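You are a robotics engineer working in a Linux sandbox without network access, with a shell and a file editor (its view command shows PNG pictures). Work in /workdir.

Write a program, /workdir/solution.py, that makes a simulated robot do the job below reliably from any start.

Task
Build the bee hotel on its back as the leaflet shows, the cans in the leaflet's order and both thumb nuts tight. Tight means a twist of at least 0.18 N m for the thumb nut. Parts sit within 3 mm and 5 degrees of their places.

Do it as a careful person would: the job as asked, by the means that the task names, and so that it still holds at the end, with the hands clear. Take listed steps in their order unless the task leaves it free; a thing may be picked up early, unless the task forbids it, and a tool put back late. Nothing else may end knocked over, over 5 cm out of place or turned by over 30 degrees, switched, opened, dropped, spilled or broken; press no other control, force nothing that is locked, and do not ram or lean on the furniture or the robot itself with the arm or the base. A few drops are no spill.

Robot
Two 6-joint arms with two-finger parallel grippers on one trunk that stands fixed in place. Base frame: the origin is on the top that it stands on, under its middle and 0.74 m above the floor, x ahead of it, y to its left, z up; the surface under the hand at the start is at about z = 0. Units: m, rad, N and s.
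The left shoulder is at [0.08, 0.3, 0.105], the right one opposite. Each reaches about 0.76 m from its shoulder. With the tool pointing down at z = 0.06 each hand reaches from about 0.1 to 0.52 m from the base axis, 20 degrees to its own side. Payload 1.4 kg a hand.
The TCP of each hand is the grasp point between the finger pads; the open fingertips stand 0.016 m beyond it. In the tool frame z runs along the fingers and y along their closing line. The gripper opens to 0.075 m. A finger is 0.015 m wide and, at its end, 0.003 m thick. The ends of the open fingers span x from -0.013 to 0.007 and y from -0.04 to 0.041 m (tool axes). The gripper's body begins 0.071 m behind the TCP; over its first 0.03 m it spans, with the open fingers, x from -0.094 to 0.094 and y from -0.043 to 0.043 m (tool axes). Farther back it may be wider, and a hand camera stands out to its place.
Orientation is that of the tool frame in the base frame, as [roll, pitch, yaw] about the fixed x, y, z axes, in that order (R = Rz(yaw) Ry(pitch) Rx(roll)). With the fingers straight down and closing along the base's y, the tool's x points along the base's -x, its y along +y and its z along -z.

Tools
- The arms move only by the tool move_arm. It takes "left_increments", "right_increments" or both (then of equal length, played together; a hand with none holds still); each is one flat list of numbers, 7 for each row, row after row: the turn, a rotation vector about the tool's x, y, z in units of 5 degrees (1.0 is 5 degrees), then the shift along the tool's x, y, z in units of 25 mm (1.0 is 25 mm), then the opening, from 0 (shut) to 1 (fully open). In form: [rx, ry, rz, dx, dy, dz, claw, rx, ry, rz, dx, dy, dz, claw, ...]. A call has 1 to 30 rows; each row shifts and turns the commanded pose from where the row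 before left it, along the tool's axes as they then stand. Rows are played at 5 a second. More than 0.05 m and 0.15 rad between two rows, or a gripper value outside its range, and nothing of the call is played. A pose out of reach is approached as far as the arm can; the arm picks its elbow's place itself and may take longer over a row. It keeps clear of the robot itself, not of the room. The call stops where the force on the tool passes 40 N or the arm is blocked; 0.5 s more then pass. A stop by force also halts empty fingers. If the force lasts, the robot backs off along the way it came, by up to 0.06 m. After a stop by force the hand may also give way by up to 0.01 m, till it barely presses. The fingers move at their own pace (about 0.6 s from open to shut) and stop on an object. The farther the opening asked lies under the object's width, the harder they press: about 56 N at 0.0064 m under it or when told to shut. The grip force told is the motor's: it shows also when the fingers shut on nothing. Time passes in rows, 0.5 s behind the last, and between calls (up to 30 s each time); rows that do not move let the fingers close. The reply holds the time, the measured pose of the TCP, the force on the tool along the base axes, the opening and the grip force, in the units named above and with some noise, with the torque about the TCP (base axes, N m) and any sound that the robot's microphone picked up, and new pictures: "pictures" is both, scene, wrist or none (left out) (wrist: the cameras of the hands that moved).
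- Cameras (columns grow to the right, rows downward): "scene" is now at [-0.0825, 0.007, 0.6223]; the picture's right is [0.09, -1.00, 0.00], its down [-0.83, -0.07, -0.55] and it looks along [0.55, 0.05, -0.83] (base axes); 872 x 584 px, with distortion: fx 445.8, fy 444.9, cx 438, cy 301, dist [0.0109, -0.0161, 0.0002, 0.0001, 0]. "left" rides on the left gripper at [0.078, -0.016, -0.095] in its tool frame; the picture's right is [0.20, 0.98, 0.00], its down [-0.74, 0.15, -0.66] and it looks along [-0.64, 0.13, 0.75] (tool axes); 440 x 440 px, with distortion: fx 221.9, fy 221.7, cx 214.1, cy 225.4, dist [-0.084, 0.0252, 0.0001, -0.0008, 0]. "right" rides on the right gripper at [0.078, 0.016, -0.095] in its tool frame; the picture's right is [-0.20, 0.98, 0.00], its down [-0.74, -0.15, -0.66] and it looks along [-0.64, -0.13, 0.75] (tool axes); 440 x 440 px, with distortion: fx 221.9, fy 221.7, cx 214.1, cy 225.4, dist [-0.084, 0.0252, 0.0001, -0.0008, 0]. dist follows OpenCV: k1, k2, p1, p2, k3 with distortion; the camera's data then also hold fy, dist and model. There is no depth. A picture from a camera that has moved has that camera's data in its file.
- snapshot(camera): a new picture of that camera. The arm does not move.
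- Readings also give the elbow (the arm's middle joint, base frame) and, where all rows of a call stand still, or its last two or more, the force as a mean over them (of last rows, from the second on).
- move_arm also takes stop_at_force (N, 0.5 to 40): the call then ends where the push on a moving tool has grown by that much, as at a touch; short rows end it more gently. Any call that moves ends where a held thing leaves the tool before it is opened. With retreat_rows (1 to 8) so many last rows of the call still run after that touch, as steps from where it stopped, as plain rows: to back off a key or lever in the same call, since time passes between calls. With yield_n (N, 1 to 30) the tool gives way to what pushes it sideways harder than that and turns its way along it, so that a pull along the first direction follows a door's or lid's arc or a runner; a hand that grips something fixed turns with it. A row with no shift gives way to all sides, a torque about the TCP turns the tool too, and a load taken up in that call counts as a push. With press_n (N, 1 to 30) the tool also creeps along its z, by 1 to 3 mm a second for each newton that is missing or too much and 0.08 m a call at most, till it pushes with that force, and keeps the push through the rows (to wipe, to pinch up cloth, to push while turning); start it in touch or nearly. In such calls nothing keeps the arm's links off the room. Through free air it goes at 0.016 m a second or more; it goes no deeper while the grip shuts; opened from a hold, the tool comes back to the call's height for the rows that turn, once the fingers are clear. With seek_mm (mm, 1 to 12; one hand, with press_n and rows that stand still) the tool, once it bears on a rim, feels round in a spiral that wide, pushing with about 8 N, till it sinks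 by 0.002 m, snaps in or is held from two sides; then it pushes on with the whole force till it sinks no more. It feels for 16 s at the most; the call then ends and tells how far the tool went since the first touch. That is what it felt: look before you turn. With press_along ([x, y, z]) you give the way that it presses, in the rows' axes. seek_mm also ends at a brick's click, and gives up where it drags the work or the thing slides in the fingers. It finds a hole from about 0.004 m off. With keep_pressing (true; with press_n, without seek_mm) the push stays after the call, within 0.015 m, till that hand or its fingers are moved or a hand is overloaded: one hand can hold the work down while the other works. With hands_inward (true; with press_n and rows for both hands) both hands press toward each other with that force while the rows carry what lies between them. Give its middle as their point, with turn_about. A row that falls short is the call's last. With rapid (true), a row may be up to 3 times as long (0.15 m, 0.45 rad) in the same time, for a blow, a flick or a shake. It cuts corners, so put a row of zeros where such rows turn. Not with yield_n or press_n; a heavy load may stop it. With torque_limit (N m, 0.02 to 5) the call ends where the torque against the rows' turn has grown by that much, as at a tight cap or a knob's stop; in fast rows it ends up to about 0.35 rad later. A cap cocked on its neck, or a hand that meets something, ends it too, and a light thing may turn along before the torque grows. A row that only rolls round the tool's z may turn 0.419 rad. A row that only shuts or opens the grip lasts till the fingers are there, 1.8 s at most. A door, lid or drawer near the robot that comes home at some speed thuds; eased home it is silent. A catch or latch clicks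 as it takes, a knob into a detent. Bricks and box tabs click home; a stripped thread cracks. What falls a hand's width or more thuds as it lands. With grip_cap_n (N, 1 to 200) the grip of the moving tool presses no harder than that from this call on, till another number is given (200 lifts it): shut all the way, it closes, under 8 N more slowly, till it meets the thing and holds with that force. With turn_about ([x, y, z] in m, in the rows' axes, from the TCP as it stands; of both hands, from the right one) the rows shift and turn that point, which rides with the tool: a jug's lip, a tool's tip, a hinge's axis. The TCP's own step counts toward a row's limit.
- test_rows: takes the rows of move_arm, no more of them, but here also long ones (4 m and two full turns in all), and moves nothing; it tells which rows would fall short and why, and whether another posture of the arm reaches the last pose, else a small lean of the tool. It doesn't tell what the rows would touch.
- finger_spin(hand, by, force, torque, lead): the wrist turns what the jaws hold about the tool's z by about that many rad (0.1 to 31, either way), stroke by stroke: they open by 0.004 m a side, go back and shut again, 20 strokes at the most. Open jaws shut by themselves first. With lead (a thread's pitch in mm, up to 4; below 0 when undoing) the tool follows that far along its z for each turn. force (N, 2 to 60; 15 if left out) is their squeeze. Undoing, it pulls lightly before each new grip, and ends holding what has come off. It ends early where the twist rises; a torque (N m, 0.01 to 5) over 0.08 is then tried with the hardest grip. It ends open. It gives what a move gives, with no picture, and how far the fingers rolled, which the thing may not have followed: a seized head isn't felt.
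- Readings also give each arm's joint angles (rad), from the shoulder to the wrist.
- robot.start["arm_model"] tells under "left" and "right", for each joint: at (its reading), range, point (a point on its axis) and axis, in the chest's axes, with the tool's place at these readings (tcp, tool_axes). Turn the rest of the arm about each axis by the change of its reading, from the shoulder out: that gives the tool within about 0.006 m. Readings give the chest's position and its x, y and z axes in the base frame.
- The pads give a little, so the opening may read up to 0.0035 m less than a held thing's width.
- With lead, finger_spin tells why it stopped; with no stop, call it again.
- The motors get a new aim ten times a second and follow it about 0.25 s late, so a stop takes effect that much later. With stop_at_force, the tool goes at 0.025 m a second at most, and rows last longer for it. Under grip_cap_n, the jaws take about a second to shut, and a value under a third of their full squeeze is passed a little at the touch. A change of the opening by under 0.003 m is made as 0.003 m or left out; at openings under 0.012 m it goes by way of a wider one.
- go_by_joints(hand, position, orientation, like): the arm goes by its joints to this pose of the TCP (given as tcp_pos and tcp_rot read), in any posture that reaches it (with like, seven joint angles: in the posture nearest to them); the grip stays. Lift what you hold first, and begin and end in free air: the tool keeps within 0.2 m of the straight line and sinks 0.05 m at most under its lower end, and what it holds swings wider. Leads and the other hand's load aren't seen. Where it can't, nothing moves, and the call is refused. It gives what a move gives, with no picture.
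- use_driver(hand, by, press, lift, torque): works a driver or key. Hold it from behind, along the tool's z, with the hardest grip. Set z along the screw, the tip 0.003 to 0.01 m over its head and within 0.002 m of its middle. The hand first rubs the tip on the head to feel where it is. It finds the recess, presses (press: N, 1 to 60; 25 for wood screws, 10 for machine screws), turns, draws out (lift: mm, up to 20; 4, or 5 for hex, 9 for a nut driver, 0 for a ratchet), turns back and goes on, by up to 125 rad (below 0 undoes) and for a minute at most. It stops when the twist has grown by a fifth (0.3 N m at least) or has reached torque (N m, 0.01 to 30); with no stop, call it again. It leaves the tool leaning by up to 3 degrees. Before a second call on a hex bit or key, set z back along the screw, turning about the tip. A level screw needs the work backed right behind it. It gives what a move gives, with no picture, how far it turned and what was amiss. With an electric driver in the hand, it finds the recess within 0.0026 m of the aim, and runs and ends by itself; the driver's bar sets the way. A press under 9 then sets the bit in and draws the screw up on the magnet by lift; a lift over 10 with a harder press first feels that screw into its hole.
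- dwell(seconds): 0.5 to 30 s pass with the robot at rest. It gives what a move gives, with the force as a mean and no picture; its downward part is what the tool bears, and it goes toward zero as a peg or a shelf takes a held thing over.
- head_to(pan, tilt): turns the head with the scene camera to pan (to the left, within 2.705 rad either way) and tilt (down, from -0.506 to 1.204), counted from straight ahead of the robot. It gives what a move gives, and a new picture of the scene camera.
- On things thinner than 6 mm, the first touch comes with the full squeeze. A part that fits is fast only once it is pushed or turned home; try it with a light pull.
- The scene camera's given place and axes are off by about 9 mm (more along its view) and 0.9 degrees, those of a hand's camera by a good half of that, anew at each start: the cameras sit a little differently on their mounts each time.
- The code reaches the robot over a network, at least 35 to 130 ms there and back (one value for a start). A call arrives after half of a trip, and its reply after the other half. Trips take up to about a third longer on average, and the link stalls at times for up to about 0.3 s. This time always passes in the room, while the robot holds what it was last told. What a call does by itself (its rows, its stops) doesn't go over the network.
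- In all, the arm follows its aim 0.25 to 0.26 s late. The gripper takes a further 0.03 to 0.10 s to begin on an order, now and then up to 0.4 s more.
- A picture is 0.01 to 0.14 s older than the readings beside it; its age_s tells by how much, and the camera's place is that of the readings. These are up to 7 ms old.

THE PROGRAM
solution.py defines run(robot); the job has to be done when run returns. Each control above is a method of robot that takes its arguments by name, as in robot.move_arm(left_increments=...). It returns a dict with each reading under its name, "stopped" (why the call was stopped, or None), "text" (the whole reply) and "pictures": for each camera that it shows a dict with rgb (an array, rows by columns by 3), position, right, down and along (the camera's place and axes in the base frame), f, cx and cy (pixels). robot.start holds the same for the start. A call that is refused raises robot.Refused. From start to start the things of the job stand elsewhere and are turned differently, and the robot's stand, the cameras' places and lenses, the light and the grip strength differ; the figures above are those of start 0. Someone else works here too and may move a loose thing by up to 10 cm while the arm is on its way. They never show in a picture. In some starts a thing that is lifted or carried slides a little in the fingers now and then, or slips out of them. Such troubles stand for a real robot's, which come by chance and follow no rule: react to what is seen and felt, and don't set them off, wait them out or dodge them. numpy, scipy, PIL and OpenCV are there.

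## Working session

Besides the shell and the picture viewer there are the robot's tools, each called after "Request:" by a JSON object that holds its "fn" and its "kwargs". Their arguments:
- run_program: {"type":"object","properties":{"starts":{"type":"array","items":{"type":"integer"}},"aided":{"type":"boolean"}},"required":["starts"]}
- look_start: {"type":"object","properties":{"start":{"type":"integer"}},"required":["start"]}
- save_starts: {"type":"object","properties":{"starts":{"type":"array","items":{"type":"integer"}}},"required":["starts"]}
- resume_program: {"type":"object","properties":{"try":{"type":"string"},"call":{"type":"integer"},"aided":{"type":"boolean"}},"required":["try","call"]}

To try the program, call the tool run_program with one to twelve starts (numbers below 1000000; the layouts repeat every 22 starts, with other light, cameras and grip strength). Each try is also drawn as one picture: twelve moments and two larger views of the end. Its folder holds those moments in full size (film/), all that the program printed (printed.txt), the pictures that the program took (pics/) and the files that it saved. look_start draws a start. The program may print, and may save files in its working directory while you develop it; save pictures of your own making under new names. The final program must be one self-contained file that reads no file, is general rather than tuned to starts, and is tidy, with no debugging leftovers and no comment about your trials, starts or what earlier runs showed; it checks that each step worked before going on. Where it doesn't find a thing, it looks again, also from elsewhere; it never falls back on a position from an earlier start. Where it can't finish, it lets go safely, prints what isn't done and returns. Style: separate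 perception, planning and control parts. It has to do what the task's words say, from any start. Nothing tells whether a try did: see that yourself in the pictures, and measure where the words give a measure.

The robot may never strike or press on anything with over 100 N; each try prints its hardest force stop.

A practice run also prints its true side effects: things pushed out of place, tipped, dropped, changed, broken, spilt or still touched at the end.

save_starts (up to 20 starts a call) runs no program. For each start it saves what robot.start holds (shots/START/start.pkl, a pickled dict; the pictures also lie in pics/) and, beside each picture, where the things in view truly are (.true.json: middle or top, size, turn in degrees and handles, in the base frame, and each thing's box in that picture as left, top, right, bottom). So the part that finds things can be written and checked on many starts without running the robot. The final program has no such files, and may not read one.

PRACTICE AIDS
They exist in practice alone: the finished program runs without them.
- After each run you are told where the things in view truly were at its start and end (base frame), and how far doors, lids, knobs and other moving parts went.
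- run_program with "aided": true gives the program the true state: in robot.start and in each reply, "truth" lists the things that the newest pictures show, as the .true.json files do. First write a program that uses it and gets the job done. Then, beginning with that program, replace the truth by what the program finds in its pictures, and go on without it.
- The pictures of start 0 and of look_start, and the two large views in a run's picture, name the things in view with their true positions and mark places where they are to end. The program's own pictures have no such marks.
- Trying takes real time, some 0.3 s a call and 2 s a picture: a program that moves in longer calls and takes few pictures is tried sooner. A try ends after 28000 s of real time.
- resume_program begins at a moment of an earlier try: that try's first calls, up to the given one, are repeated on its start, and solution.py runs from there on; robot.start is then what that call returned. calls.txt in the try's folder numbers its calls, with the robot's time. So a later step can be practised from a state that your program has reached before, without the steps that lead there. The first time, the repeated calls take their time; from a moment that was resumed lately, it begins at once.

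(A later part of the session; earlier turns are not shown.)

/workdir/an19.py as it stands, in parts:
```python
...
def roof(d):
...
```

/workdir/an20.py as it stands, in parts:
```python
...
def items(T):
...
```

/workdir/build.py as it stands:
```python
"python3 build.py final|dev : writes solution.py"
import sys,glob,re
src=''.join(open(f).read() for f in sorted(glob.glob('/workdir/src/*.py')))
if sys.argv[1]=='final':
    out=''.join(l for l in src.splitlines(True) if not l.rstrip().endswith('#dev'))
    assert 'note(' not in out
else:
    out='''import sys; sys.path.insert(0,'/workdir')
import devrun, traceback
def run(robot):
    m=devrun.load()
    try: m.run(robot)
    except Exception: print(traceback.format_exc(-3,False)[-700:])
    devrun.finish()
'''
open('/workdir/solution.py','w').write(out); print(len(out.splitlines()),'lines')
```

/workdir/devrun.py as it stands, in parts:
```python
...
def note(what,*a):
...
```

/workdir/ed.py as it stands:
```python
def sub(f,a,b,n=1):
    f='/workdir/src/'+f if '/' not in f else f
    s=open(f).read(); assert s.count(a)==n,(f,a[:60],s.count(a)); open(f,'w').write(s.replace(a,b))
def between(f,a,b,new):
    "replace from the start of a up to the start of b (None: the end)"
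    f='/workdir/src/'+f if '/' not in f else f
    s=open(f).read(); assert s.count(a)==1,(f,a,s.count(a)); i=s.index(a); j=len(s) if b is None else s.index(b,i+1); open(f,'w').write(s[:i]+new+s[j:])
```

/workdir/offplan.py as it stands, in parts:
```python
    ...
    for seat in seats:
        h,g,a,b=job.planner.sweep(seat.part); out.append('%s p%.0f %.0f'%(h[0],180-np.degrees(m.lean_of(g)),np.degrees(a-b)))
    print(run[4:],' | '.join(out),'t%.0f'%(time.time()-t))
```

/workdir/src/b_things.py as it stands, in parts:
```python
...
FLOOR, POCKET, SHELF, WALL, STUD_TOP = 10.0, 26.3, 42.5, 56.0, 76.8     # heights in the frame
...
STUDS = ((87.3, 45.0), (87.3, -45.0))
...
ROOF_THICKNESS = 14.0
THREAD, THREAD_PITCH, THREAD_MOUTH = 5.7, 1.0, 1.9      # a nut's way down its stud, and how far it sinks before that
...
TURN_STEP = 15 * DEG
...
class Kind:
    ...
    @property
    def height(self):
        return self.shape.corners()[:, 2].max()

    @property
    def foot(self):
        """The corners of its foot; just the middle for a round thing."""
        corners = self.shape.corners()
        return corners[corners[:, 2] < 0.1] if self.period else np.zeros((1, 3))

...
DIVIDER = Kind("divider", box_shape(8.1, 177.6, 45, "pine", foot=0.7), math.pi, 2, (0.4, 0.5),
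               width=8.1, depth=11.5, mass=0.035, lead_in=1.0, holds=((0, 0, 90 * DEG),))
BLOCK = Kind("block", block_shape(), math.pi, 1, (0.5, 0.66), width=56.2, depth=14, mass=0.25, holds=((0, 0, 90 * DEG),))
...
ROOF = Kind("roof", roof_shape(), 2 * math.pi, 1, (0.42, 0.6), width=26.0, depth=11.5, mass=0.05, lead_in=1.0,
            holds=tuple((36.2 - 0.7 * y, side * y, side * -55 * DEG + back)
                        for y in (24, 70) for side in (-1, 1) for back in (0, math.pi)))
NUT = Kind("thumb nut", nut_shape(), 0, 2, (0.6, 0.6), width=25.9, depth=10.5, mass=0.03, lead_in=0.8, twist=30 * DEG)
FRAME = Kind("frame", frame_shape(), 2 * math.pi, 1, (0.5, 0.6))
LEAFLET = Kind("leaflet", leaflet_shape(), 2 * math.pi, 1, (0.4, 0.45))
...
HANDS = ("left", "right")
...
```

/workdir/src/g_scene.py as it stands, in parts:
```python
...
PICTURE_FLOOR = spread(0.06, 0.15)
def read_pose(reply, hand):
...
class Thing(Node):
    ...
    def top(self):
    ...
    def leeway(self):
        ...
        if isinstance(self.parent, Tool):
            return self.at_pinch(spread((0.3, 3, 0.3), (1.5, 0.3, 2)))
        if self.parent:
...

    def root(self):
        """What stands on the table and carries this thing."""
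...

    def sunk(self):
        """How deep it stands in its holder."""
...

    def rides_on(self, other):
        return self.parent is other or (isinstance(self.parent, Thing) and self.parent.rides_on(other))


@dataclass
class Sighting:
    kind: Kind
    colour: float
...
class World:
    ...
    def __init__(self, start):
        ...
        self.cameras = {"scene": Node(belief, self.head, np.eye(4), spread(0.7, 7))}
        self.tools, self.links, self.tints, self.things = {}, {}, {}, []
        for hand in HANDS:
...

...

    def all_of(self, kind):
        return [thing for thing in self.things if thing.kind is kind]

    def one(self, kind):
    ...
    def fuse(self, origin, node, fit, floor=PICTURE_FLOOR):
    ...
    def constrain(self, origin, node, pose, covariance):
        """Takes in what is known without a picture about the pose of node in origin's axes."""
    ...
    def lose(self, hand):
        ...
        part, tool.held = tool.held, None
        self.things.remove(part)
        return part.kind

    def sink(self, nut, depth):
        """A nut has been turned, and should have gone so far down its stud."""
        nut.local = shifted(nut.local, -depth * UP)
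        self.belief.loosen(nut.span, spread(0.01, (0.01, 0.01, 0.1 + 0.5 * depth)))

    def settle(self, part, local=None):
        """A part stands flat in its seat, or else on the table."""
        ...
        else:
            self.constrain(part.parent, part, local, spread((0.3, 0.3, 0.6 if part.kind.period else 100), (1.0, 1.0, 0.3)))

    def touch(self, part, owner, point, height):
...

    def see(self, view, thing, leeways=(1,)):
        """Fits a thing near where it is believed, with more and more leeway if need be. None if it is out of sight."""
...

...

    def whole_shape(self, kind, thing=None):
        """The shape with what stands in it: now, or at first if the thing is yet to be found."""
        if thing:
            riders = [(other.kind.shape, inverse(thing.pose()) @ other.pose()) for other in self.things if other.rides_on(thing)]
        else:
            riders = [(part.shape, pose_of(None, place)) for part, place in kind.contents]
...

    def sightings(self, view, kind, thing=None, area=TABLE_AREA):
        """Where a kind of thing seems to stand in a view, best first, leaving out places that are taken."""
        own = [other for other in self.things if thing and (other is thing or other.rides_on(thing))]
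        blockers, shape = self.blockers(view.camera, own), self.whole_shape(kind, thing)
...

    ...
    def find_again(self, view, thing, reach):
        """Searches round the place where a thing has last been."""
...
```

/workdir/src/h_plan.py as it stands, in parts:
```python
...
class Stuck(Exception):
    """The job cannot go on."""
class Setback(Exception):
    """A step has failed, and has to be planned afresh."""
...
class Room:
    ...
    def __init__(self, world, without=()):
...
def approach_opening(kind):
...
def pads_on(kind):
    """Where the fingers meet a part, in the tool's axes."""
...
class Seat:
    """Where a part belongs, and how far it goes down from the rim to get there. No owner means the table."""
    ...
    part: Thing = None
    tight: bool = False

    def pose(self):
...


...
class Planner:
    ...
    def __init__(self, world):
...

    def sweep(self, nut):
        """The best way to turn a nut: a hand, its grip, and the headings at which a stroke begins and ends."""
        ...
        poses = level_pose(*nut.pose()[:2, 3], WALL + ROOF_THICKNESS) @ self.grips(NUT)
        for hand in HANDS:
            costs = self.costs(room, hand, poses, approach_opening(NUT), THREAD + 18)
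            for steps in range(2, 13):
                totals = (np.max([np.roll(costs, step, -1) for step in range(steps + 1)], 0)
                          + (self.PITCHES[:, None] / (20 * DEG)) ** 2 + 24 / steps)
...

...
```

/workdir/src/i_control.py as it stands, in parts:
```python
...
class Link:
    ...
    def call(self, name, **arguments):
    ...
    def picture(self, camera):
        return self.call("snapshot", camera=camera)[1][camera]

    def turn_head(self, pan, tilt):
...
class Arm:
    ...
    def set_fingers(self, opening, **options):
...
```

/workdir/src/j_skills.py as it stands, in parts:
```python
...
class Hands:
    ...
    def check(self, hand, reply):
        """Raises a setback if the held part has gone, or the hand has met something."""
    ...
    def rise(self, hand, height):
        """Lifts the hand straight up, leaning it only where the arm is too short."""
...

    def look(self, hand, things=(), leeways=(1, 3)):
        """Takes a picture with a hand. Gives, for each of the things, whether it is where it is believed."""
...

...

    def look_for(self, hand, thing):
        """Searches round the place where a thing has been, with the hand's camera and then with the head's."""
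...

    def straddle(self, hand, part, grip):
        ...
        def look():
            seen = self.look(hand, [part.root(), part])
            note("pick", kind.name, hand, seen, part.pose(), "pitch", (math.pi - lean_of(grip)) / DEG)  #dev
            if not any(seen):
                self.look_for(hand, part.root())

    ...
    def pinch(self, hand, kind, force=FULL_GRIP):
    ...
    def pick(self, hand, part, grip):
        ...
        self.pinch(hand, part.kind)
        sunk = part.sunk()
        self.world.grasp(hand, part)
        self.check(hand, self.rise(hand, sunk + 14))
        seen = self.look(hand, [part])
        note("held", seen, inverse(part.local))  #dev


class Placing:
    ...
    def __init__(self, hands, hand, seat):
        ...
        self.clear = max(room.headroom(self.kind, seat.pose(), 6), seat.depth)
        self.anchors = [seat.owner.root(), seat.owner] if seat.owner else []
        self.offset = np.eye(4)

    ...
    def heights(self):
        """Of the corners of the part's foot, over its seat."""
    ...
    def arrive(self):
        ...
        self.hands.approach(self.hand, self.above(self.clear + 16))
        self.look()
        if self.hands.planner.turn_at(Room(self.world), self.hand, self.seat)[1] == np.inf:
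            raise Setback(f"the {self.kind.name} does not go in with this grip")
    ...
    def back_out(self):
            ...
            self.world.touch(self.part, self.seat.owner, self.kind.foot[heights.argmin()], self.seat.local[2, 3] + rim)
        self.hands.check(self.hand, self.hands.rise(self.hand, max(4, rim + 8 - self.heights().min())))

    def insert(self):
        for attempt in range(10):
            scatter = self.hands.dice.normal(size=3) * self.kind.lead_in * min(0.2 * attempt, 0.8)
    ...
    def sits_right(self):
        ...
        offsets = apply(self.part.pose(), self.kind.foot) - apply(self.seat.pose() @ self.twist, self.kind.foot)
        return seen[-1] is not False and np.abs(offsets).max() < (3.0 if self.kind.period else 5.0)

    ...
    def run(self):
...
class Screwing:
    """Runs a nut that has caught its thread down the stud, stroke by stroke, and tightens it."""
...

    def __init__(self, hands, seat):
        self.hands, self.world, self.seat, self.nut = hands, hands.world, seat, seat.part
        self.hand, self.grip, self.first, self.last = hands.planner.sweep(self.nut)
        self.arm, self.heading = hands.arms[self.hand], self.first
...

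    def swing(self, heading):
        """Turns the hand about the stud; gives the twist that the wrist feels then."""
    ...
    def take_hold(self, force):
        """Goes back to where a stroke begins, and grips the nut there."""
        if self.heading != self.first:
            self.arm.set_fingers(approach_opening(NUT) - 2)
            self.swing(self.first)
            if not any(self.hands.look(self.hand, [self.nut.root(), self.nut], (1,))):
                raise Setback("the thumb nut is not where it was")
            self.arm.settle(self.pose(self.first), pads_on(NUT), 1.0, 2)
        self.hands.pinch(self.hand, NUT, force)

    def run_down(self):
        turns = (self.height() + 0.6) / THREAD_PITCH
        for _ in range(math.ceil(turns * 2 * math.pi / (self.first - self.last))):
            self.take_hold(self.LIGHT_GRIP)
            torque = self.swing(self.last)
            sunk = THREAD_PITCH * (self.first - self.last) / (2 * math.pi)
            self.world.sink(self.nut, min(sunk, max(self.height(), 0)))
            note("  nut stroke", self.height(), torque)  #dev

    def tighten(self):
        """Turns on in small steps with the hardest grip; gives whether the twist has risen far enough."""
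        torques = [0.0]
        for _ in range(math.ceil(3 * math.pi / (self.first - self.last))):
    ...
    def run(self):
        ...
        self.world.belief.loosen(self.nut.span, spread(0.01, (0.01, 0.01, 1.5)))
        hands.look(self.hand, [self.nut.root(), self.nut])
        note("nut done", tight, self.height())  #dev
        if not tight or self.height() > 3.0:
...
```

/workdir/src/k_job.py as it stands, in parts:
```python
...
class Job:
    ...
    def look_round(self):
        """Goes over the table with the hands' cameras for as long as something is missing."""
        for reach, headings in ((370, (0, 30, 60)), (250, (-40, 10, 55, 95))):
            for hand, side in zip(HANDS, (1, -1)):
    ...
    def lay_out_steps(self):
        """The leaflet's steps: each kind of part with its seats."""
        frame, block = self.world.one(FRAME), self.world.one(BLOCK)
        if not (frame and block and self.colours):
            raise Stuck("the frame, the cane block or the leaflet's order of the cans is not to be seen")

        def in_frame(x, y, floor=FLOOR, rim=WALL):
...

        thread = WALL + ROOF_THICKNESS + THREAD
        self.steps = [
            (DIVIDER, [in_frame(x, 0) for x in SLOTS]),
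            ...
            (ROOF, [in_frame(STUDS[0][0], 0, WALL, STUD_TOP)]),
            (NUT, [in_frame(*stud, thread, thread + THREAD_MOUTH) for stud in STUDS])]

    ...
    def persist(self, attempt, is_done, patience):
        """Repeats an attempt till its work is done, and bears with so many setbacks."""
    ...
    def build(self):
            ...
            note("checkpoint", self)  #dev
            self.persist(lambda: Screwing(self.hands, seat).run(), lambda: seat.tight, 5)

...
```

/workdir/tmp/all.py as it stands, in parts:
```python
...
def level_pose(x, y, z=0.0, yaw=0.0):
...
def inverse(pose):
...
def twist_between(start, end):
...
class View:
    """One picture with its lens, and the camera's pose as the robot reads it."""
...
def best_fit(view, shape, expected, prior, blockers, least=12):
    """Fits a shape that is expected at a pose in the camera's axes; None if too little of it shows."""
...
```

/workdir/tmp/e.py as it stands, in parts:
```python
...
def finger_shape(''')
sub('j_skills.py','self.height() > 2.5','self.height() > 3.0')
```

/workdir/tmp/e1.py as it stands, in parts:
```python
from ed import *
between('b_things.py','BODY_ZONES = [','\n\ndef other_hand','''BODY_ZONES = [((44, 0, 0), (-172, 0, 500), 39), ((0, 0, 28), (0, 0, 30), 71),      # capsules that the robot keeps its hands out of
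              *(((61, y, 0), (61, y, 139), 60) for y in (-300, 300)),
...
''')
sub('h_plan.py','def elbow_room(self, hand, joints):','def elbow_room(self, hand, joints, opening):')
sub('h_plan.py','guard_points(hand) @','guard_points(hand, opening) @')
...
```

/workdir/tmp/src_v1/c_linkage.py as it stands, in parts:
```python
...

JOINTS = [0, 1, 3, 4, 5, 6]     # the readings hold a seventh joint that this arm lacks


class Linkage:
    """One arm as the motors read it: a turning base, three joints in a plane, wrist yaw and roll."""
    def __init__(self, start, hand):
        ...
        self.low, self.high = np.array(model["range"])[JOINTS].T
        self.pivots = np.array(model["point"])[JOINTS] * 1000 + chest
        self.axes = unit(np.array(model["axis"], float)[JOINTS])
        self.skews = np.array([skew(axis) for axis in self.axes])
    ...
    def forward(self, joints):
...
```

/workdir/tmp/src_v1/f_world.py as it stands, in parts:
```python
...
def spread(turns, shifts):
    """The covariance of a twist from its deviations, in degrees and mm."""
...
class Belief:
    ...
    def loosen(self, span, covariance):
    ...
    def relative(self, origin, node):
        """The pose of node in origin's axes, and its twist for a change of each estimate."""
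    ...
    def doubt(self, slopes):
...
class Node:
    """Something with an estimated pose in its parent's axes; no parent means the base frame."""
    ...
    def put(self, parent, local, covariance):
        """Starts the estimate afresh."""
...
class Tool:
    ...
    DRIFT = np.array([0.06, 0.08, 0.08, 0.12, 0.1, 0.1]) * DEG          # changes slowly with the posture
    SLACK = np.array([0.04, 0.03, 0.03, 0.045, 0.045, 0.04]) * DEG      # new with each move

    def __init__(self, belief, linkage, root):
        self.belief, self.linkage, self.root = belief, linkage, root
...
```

```bash
cd /workdir; cat > tmp/e3.py <<'EOF'
from ed import *
# elbow limit
sub('c_linkage.py','''JOINTS = [0, 1, 3, 4, 5, 6]     # the readings hold a seventh joint that this arm lacks
''','''JOINTS = [0, 1, 3, 4, 5, 6]     # the readings hold a seventh joint that this arm lacks
LEAST_ELBOW = 0.6               # a straighter arm does not come to rest
''')
sub('c_linkage.py','''.T
        self.pivots =''','''.T
        self.low[2] = max(self.low[2], LEAST_ELBOW)
        self.pivots =''')
# hand jolt
sub('f_world.py','''# new with each move
''','''# new with each move
    JOLT = np.diag(np.r_[np.zeros(18), 0.1, 0.15, 0.15, 0.5, 0.3, 0.1, np.zeros(6)] * DEG) ** 2    # a rare jump in the drift
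''')
between('g_scene.py','    def see(self, view, thing','    def whole_shape','''    def see(self, view, thing, leeways=()):
        """Fits a thing near where it is believed, with more and more leeway if need be. None if it is out of sight."""
        camera, tool, shape = self.cameras[view.camera], self.tools.get(view.camera), thing.kind.shape
        expected, slopes = self.belief.relative(camera, thing)
        floor = PICTURE_FLOOR * (100 if thing.kind is LEAFLET else 1)
        prior, blockers = self.belief.doubt(slopes) + floor, self.blockers(view.camera, [thing])
        fit, granted = best_fit(view, shape, expected, prior, blockers), 0
        if fit is None:
            return None
        note(thing, view, fit, expected)  #dev
        least = min(0.85 * thing.kind.least[1], 0.47)
        jolt = slopes[:, tool.span] @ tool.JOLT @ slopes[:, tool.span].T if tool else 0
        for leeway in leeways:
            if fit.count >= 30 and (fit.score < (least if thing.parent else 0.62) or fit.surprise > 20):
                looser = best_fit(view, shape, expected, prior + jolt + leeway ** 2 * thing.leeway(), blockers, 30)
                note(thing, view, looser, expected, "loose", leeway)  #dev
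                gain = -0.01 if fit.surprise > 25 else max(0.1, 1.4 / math.sqrt(fit.count))
                if looser and looser.score > max(least + 0.03, fit.score + gain):
                    fit, granted = looser, leeway
        if fit.score < least or fit.surprise > 40:
            return False if fit.count >= 30 else None
        if granted:
            self.belief.loosen(thing.span, granted ** 2 * thing.leeway())
            if tool and thing.parent is not tool:
                self.belief.loosen(tool.span, tool.JOLT)
        self.fuse(camera, thing, fit, floor)
        return True

    def see_all(self, view, closely=()):
        """Refines the things on the table, and some others; gives for each whether it is where it is believed."""
        eye, overview = self.cameras[view.camera].pose()[:3, 3], view.camera == "scene"
        standing = [thing for thing in self.things if thing.parent is None
                    and (overview or thing in closely or np.linalg.norm(thing.top() - eye) < 420)]
        standing.sort(key=lambda thing: -thing.kind.shape.solids[0].radius * (thing.kind is not LEAFLET) - 999 * (thing.kind is FRAME))
        return {thing: self.see(view, thing, (1, 3) if thing in closely else (1,) if overview or thing.kind is FRAME else ())
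                for thing in dict.fromkeys([*standing, *closely])}

''')
sub('g_scene.py','spread((0.3, 3, 0.3), (1.5, 0.3, 2))','spread((0.1, 3, 0.1), (1.5, 0.1, 2))')
sub('g_scene.py','self.tools, self.links, self.tints, self.things = {}, {}, {}, []','self.tools, self.links, self.tints, self.things, self.lost = {}, {}, {}, [], []')
sub('g_scene.py','''        self.things.remove(part)
''','''        self.things.remove(part)
        self.lost.append(part)
''')
sub('g_scene.py','''        if thing:
            thing.put(None, pose, doubt)
''','''        thing = thing or next((part for part in self.lost if part.kind is kind), None)
        if thing in self.lost:
            self.lost.remove(thing)
            self.things.append(thing)
        if thing:
            thing.put(None, pose, doubt)
''')
sub('g_scene.py','0.1 + 0.5 * depth','0.05 + 0.25 * depth')
sub('g_scene.py','''spread((0.3, 0.3, 0.6 if part.kind.period else 100), (1.0, 1.0, 0.3)))''','''
                           spread((0.3, 0.3, 0.6 if part.kind.period else 100), (*[part.kind.lead_in / 2] * 2, 0.3)))''')
sub('g_scene.py','self.constrain(part.parent, part, local, \n','self.constrain(part.parent, part, local,\n')
sub('g_scene.py','''    def all_of(self, kind):''','''    def is_at_rest(self, view):
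        """Whether the camera that took a picture stands where its arm was last read."""
        if view.camera == "scene":
            return True
        tool = self.tools[view.camera]
        twist = twist_between(tool.linkage.forward(tool.reading) @ self.mounts[view.camera], view.read_pose)
        return np.linalg.norm(twist[:3]) < 0.5 * DEG and np.linalg.norm(twist[3:]) < 2.5

    def all_of(self, kind):''')
sub('g_scene.py','''        for hand in HANDS:
            tool = Tool(belief, Linkage(start, hand), Node(belief, trunk, np.eye(4), spread(0.1, 3)))
            mount = inverse(read_pose(start, hand)) @ View(hand, start["pictures"][hand]).read_pose
''','''        self.mounts = {hand: inverse(read_pose(start, hand)) @ View(hand, start["pictures"][hand]).read_pose for hand in HANDS}
        for hand, mount in self.mounts.items():
            tool = Tool(belief, Linkage(start, hand), Node(belief, trunk, np.eye(4), spread(0.1, 3)))
''')
sub('i_control.py','''        return self.call("snapshot", camera=camera)[1][camera]
''','''        view = self.call("snapshot", camera=camera)[1][camera]
        if not self.world.is_at_rest(view):
            self.call("dwell", seconds=1.0)
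            view = self.call("snapshot", camera=camera)[1][camera]
        return view
''')
sub('b_things.py','mass=0.035, lead_in=1.0, holds=((0, 0, 90 * DEG),))','mass=0.035, lead_in=1.0, holds=((0, -16, 90 * DEG),))')
between('j_skills.py','    def look(self, hand, things=()','    def look_for','''    def look(self, camera, things):
        """Takes a picture. Gives, for each of the things, whether it is where it is believed."""
        seen = self.world.see_all(self.link.picture(camera), things)
        return [seen[thing] for thing in things]

    def glance(self):
        """Checks the table with the head camera, and finds what has been moved."""
        view = self.link.picture("scene")
        for thing, seen in self.world.see_all(view).items():
            if seen is False and thing.kind is not LEAFLET:
                self.world.find_again(view, thing, 130)

''')
sub('j_skills.py','''        sunk = part.sunk()
''','''        sunk, holder = part.sunk(), part.root()
''')
sub('j_skills.py','seen = self.look(hand, [part])','seen = self.look(hand, [holder, part])')
sub('j_skills.py','''        self.hands.check(self.hand, self.hands.rise(self.hand, max(4, rim + 8 - self.heights().min())))
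''','''        self.hands.check(self.hand, self.hands.rise(self.hand, max(4, rim + 8 - self.heights().min())))
        self.world.belief.loosen(self.part.span, 0.1 * self.part.leeway())
        self.hands.look("scene", [self.part])
''')
sub('j_skills.py','< (3.0 if self.kind.period else 5.0)','< 5.0')
between('j_skills.py','    def height(self):','    def swing','''    def height(self):
        """Of the nut over the roof."""
        return self.nut.local[2, 3] - ROOF_THICKNESS

    def look(self):
        return self.hands.look(self.hand, [self.nut.root(), self.seat.owner, self.nut])

''')
between('j_skills.py','            self.arm.set_fingers(approach_opening(NUT) - 2)\n','    def tighten','''            self.arm.set_fingers(approach_opening(NUT) - 2)
            self.look()
            self.swing(self.first)
            if not any(self.look()):
                raise Setback("the thumb nut is not where it was")
            self.arm.settle(self.pose(self.first), pads_on(NUT), 1.0, 2)
        self.hands.pinch(self.hand, NUT, force)

    def run_down(self):
        turns = max((THREAD + 0.6) / THREAD_PITCH - self.seat.turns, (self.height() - 1.5) / THREAD_PITCH)
        stroke = (self.first - self.last) / (2 * math.pi)
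        for _ in range(math.ceil(turns / stroke)):
            self.take_hold(self.LIGHT_GRIP)
            torque = self.swing(self.last)
            self.seat.turns += stroke
            self.world.sink(self.nut, min(THREAD_PITCH * stroke, max(self.height(), 0)))
            note("  nut stroke", self.height(), torque)  #dev

''')
sub('j_skills.py','        hands.look(self.hand, [self.nut.root(), self.nut])\n','        self.look()\n')
sub('j_skills.py','hands.planner.sweep(self.nut)','hands.planner.sweep(self.nut, widest)')
sub('j_skills.py','''    def __init__(self, hands, seat):
        self.hands, self.world, self.seat, self.nut''','''    def __init__(self, hands, seat, widest):
        self.hands, self.world, self.seat, self.nut''')
sub('h_plan.py','def sweep(self, nut):','def sweep(self, nut, widest):')
sub('h_plan.py','for steps in range(2, 13):','for steps in range(2, 1 + round(widest / TURN_STEP)):')
sub('h_plan.py','''    tight: bool = False
''','''    turns: float = 0.0      # how far a nut has been screwed on
    tight: bool = False
''')
sub('k_job.py','''            self.persist(lambda: Screwing(self.hands, seat).run(), lambda: seat.tight, 5)''','''            strokes = itertools.chain((180 * DEG, 90 * DEG, 90 * DEG), itertools.repeat(60 * DEG))
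            self.persist(lambda: Screwing(self.hands, seat, next(strokes)).run(), lambda: seat.tight, 8)''')
sub('k_job.py','''        frame, block = self.world.one(FRAME), self.world.one(BLOCK)
        if not (frame and block and self.colours):
            raise Stuck("the frame, the cane block or the leaflet's order of the cans is not to be seen")
''','''        frame, block, roof = (self.world.one(kind) for kind in (FRAME, BLOCK, ROOF))
        if not (frame and block and roof and self.colours):
            raise Stuck("the frame, the cane block, the roof or the leaflet's order of the cans is not to be seen")
''')
sub('k_job.py','''        thread = WALL + ROOF_THICKNESS + THREAD
''','')
sub('k_job.py','(NUT, [in_frame(*stud, thread, thread + THREAD_MOUTH) for stud in STUDS])]','(NUT, [Seat(roof, level_pose(0, y, ROOF_THICKNESS + THREAD), THREAD_MOUTH) for _, y in STUDS])]')
sub('k_job.py','''        for reach, headings in ((370, (0, 30, 60)), (250, (-40, 10, 55, 95))):''','''        for reach, headings in ((370, (0, 30, 60)), (250, (-40, 10, 55, 95)), (150, (-70, 0, 70))):''')
sub('/workdir/offplan.py','job.planner.sweep(seat.part)','job.planner.sweep(seat.part,3.15)')
EOF
PYTHONPATH=. python3 tmp/e3.py; python3 offplan.py $(ls runs | grep -E '^(024|026)'); python3 build.py dev
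```

```text
start11 divid: l1/0 l1/0 | block: l1/0 | blue : l3/12 | yello: l4/12 | red c: l4/12 | cork: r1/12 l0/0 | log: l2/0 | roof: l1/12 | thumb: l4/35 r2/24 | l p0 180 | l p6 180 t2
start6 divid: l1/6 l1/0 | block: l1/6 | blue : l4/6 | yello: l5/18 | red c: l5/12 | cork: l0/6 l0/6 | log: l2/0 | roof: r4/35 | thumb: l5/36 l4/35 | l p0 180 | l p0 180 t2
start12 divid: l1/12 l1/0 | block: l1/0 | blue : l3/12 | yello: l3/12 | red c: l5/12 | cork: l6/42 r1/12 | log: l2/6 | roof: r2/18 | thumb: r2/24 l1/12 | l p6 180 | l p18 135 t2
start13 divid: l2/18 l1/6 | block: l3/18 | blue : l3/12 | yello: l6/12 | red c: r6/6 | cork: r3/24 r1/6 | log: r3/12 | roof: r2/12 | thumb: r2/24 r0/12 | l p24 90 | r p18 120 t2
start14 divid: l2/12 l2/6 | block: l1/0 | blue : l2/0 | yello: l15/50 | red c: l5/18 | cork: l0/0 l0/0 | log: l2/0 | roof: l5/35 | thumb: l0/6 l0/6 | l p6 180 | l p6 180 t4
start15 divid: l1/0 l0/0 | block: l1/0 | blue : l4/24 | yello: l4/12 | red c: l3/12 | cork: r5/36 l2/12 | log: l3/24 | roof: l2/12 | thumb: l0/12 l0/6 | l p6 180 | l p6 180 t2
start16 divid: l2/0 l1/0 | block: l1/0 | blue : l3/12 | yello: l4/12 | red c: l6/18 | cork: l5/30 r4/24 | log: l2/6 | roof: r3/30 | thumb: l2/24 l0/6 | l p12 120 | l p18 105 t2
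start17 divid: l1/0 l1/0 | block: l1/0 | blue : l3/12 | yello: l3/12 | red c: l5/0 | cork: r4/18 l0/0 | log: l3/18 | roof: r3/24 | thumb: r3/30 l0/6 | l p12 120 | l p24 120 t2
026_start18 missing
start19 divid: l1/0 l0/0 | block: l1/6 | blue : l3/18 | yello: l4/12 | red c: r6/18 | cork: r3/12 l0/0 | log: r4/24 | roof: r3/24 | thumb: r3/30 r3/0* l0/6 | l p12 135 | l p24 120 t6
start20 divid: l0/0 l0/0 | block: l1/0 | blue : l3/12 | yello: l5/0 | red c: l4/0 | cork: r3/30 l0/0 | log: r4/18 | roof: l2/18 | thumb: l1/0 l0/6 | l p0 180 | l p0 180 t2
026_start21 missing
start4 divid: l3/0 l0/0 | block: l1/0 | blue : l3/12 | yello: l3/12 | red c: l4/12 | cork: l2/0 l0/6 | log: r5/0* l2/6 | roof: r5/6* l1/6 | thumb: l3/30 l0/6 | l p12 150 | l p18 120 t9
start5 divid: l2/0 l1/0 | block: l1/0 | blue : l3/18 | yello: l3/12 | red c: l5/0 | cork: l2/12 l0/6 | log: r5/0* l2/6 | roof: r3/24 | thumb: r3/30 l1/18 | l p12 135 | l p18 120 t6
7 lines
```

```bash
cd /workdir; cat > tmp/e4.py <<'EOF'
from ed import *
between('g_scene.py','    def root(self):','    def sunk','''    def lineage(self):
        """What stands on the table and carries this thing, what is between them, and the thing itself."""
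        return [*self.parent.lineage(), self] if isinstance(self.parent, Thing) else [self]

''')
between('g_scene.py','''
    def rides_on(self, other):''','\n\n@dataclass','')
sub('g_scene.py','if other.rides_on(thing)]','if thing in other.lineage()[:-1]]')
sub('g_scene.py','if thing and (other is thing or other.rides_on(thing))]','if thing in other.lineage()]')
sub('j_skills.py','self.look(hand, [part.root(), part])','self.look(hand, part.lineage())')
sub('j_skills.py','self.look_for(hand, part.root())','self.look_for(hand, part.lineage()[0])')
sub('j_skills.py','sunk, holder = part.sunk(), part.root()','sunk, lineage = part.sunk(), part.lineage()')
sub('j_skills.py','self.look(hand, [holder, part])','self.look(hand, lineage)')
sub('j_skills.py','[seat.owner.root(), seat.owner] if','seat.owner.lineage() if')
sub('j_skills.py','[self.nut.root(), self.seat.owner, self.nut]','self.nut.lineage()')
EOF
PYTHONPATH=. python3 tmp/e4.py; grep -n "root()\|rides_on" src/*.py; sed -n 28,42p src/g_scene.py; python3 build.py dev
```

```text
    def leeway(self):
        """The covariance of a small, unnoticed move: in the fingers, in its seat or over the table."""
        if isinstance(self.parent, Tool):
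            return self.at_pinch(spread((0.1, 3, 0.1), (1.5, 0.1, 2)))
        if self.parent:
            return spread((1.5, 1.5, 0.7 if self.kind.period else 0.01), (1, 1, 2.5))
        return spread((0.01, 0.01, 2 if self.kind.period else 0.01), (4, 4, 0.01))

    def lineage(self):
        """What stands on the table and carries this thing, what is between them, and the thing itself."""
        return [*self.parent.lineage(), self] if isinstance(self.parent, Thing) else [self]

    def sunk(self):
        """How deep it stands in its holder."""
7 lines
```

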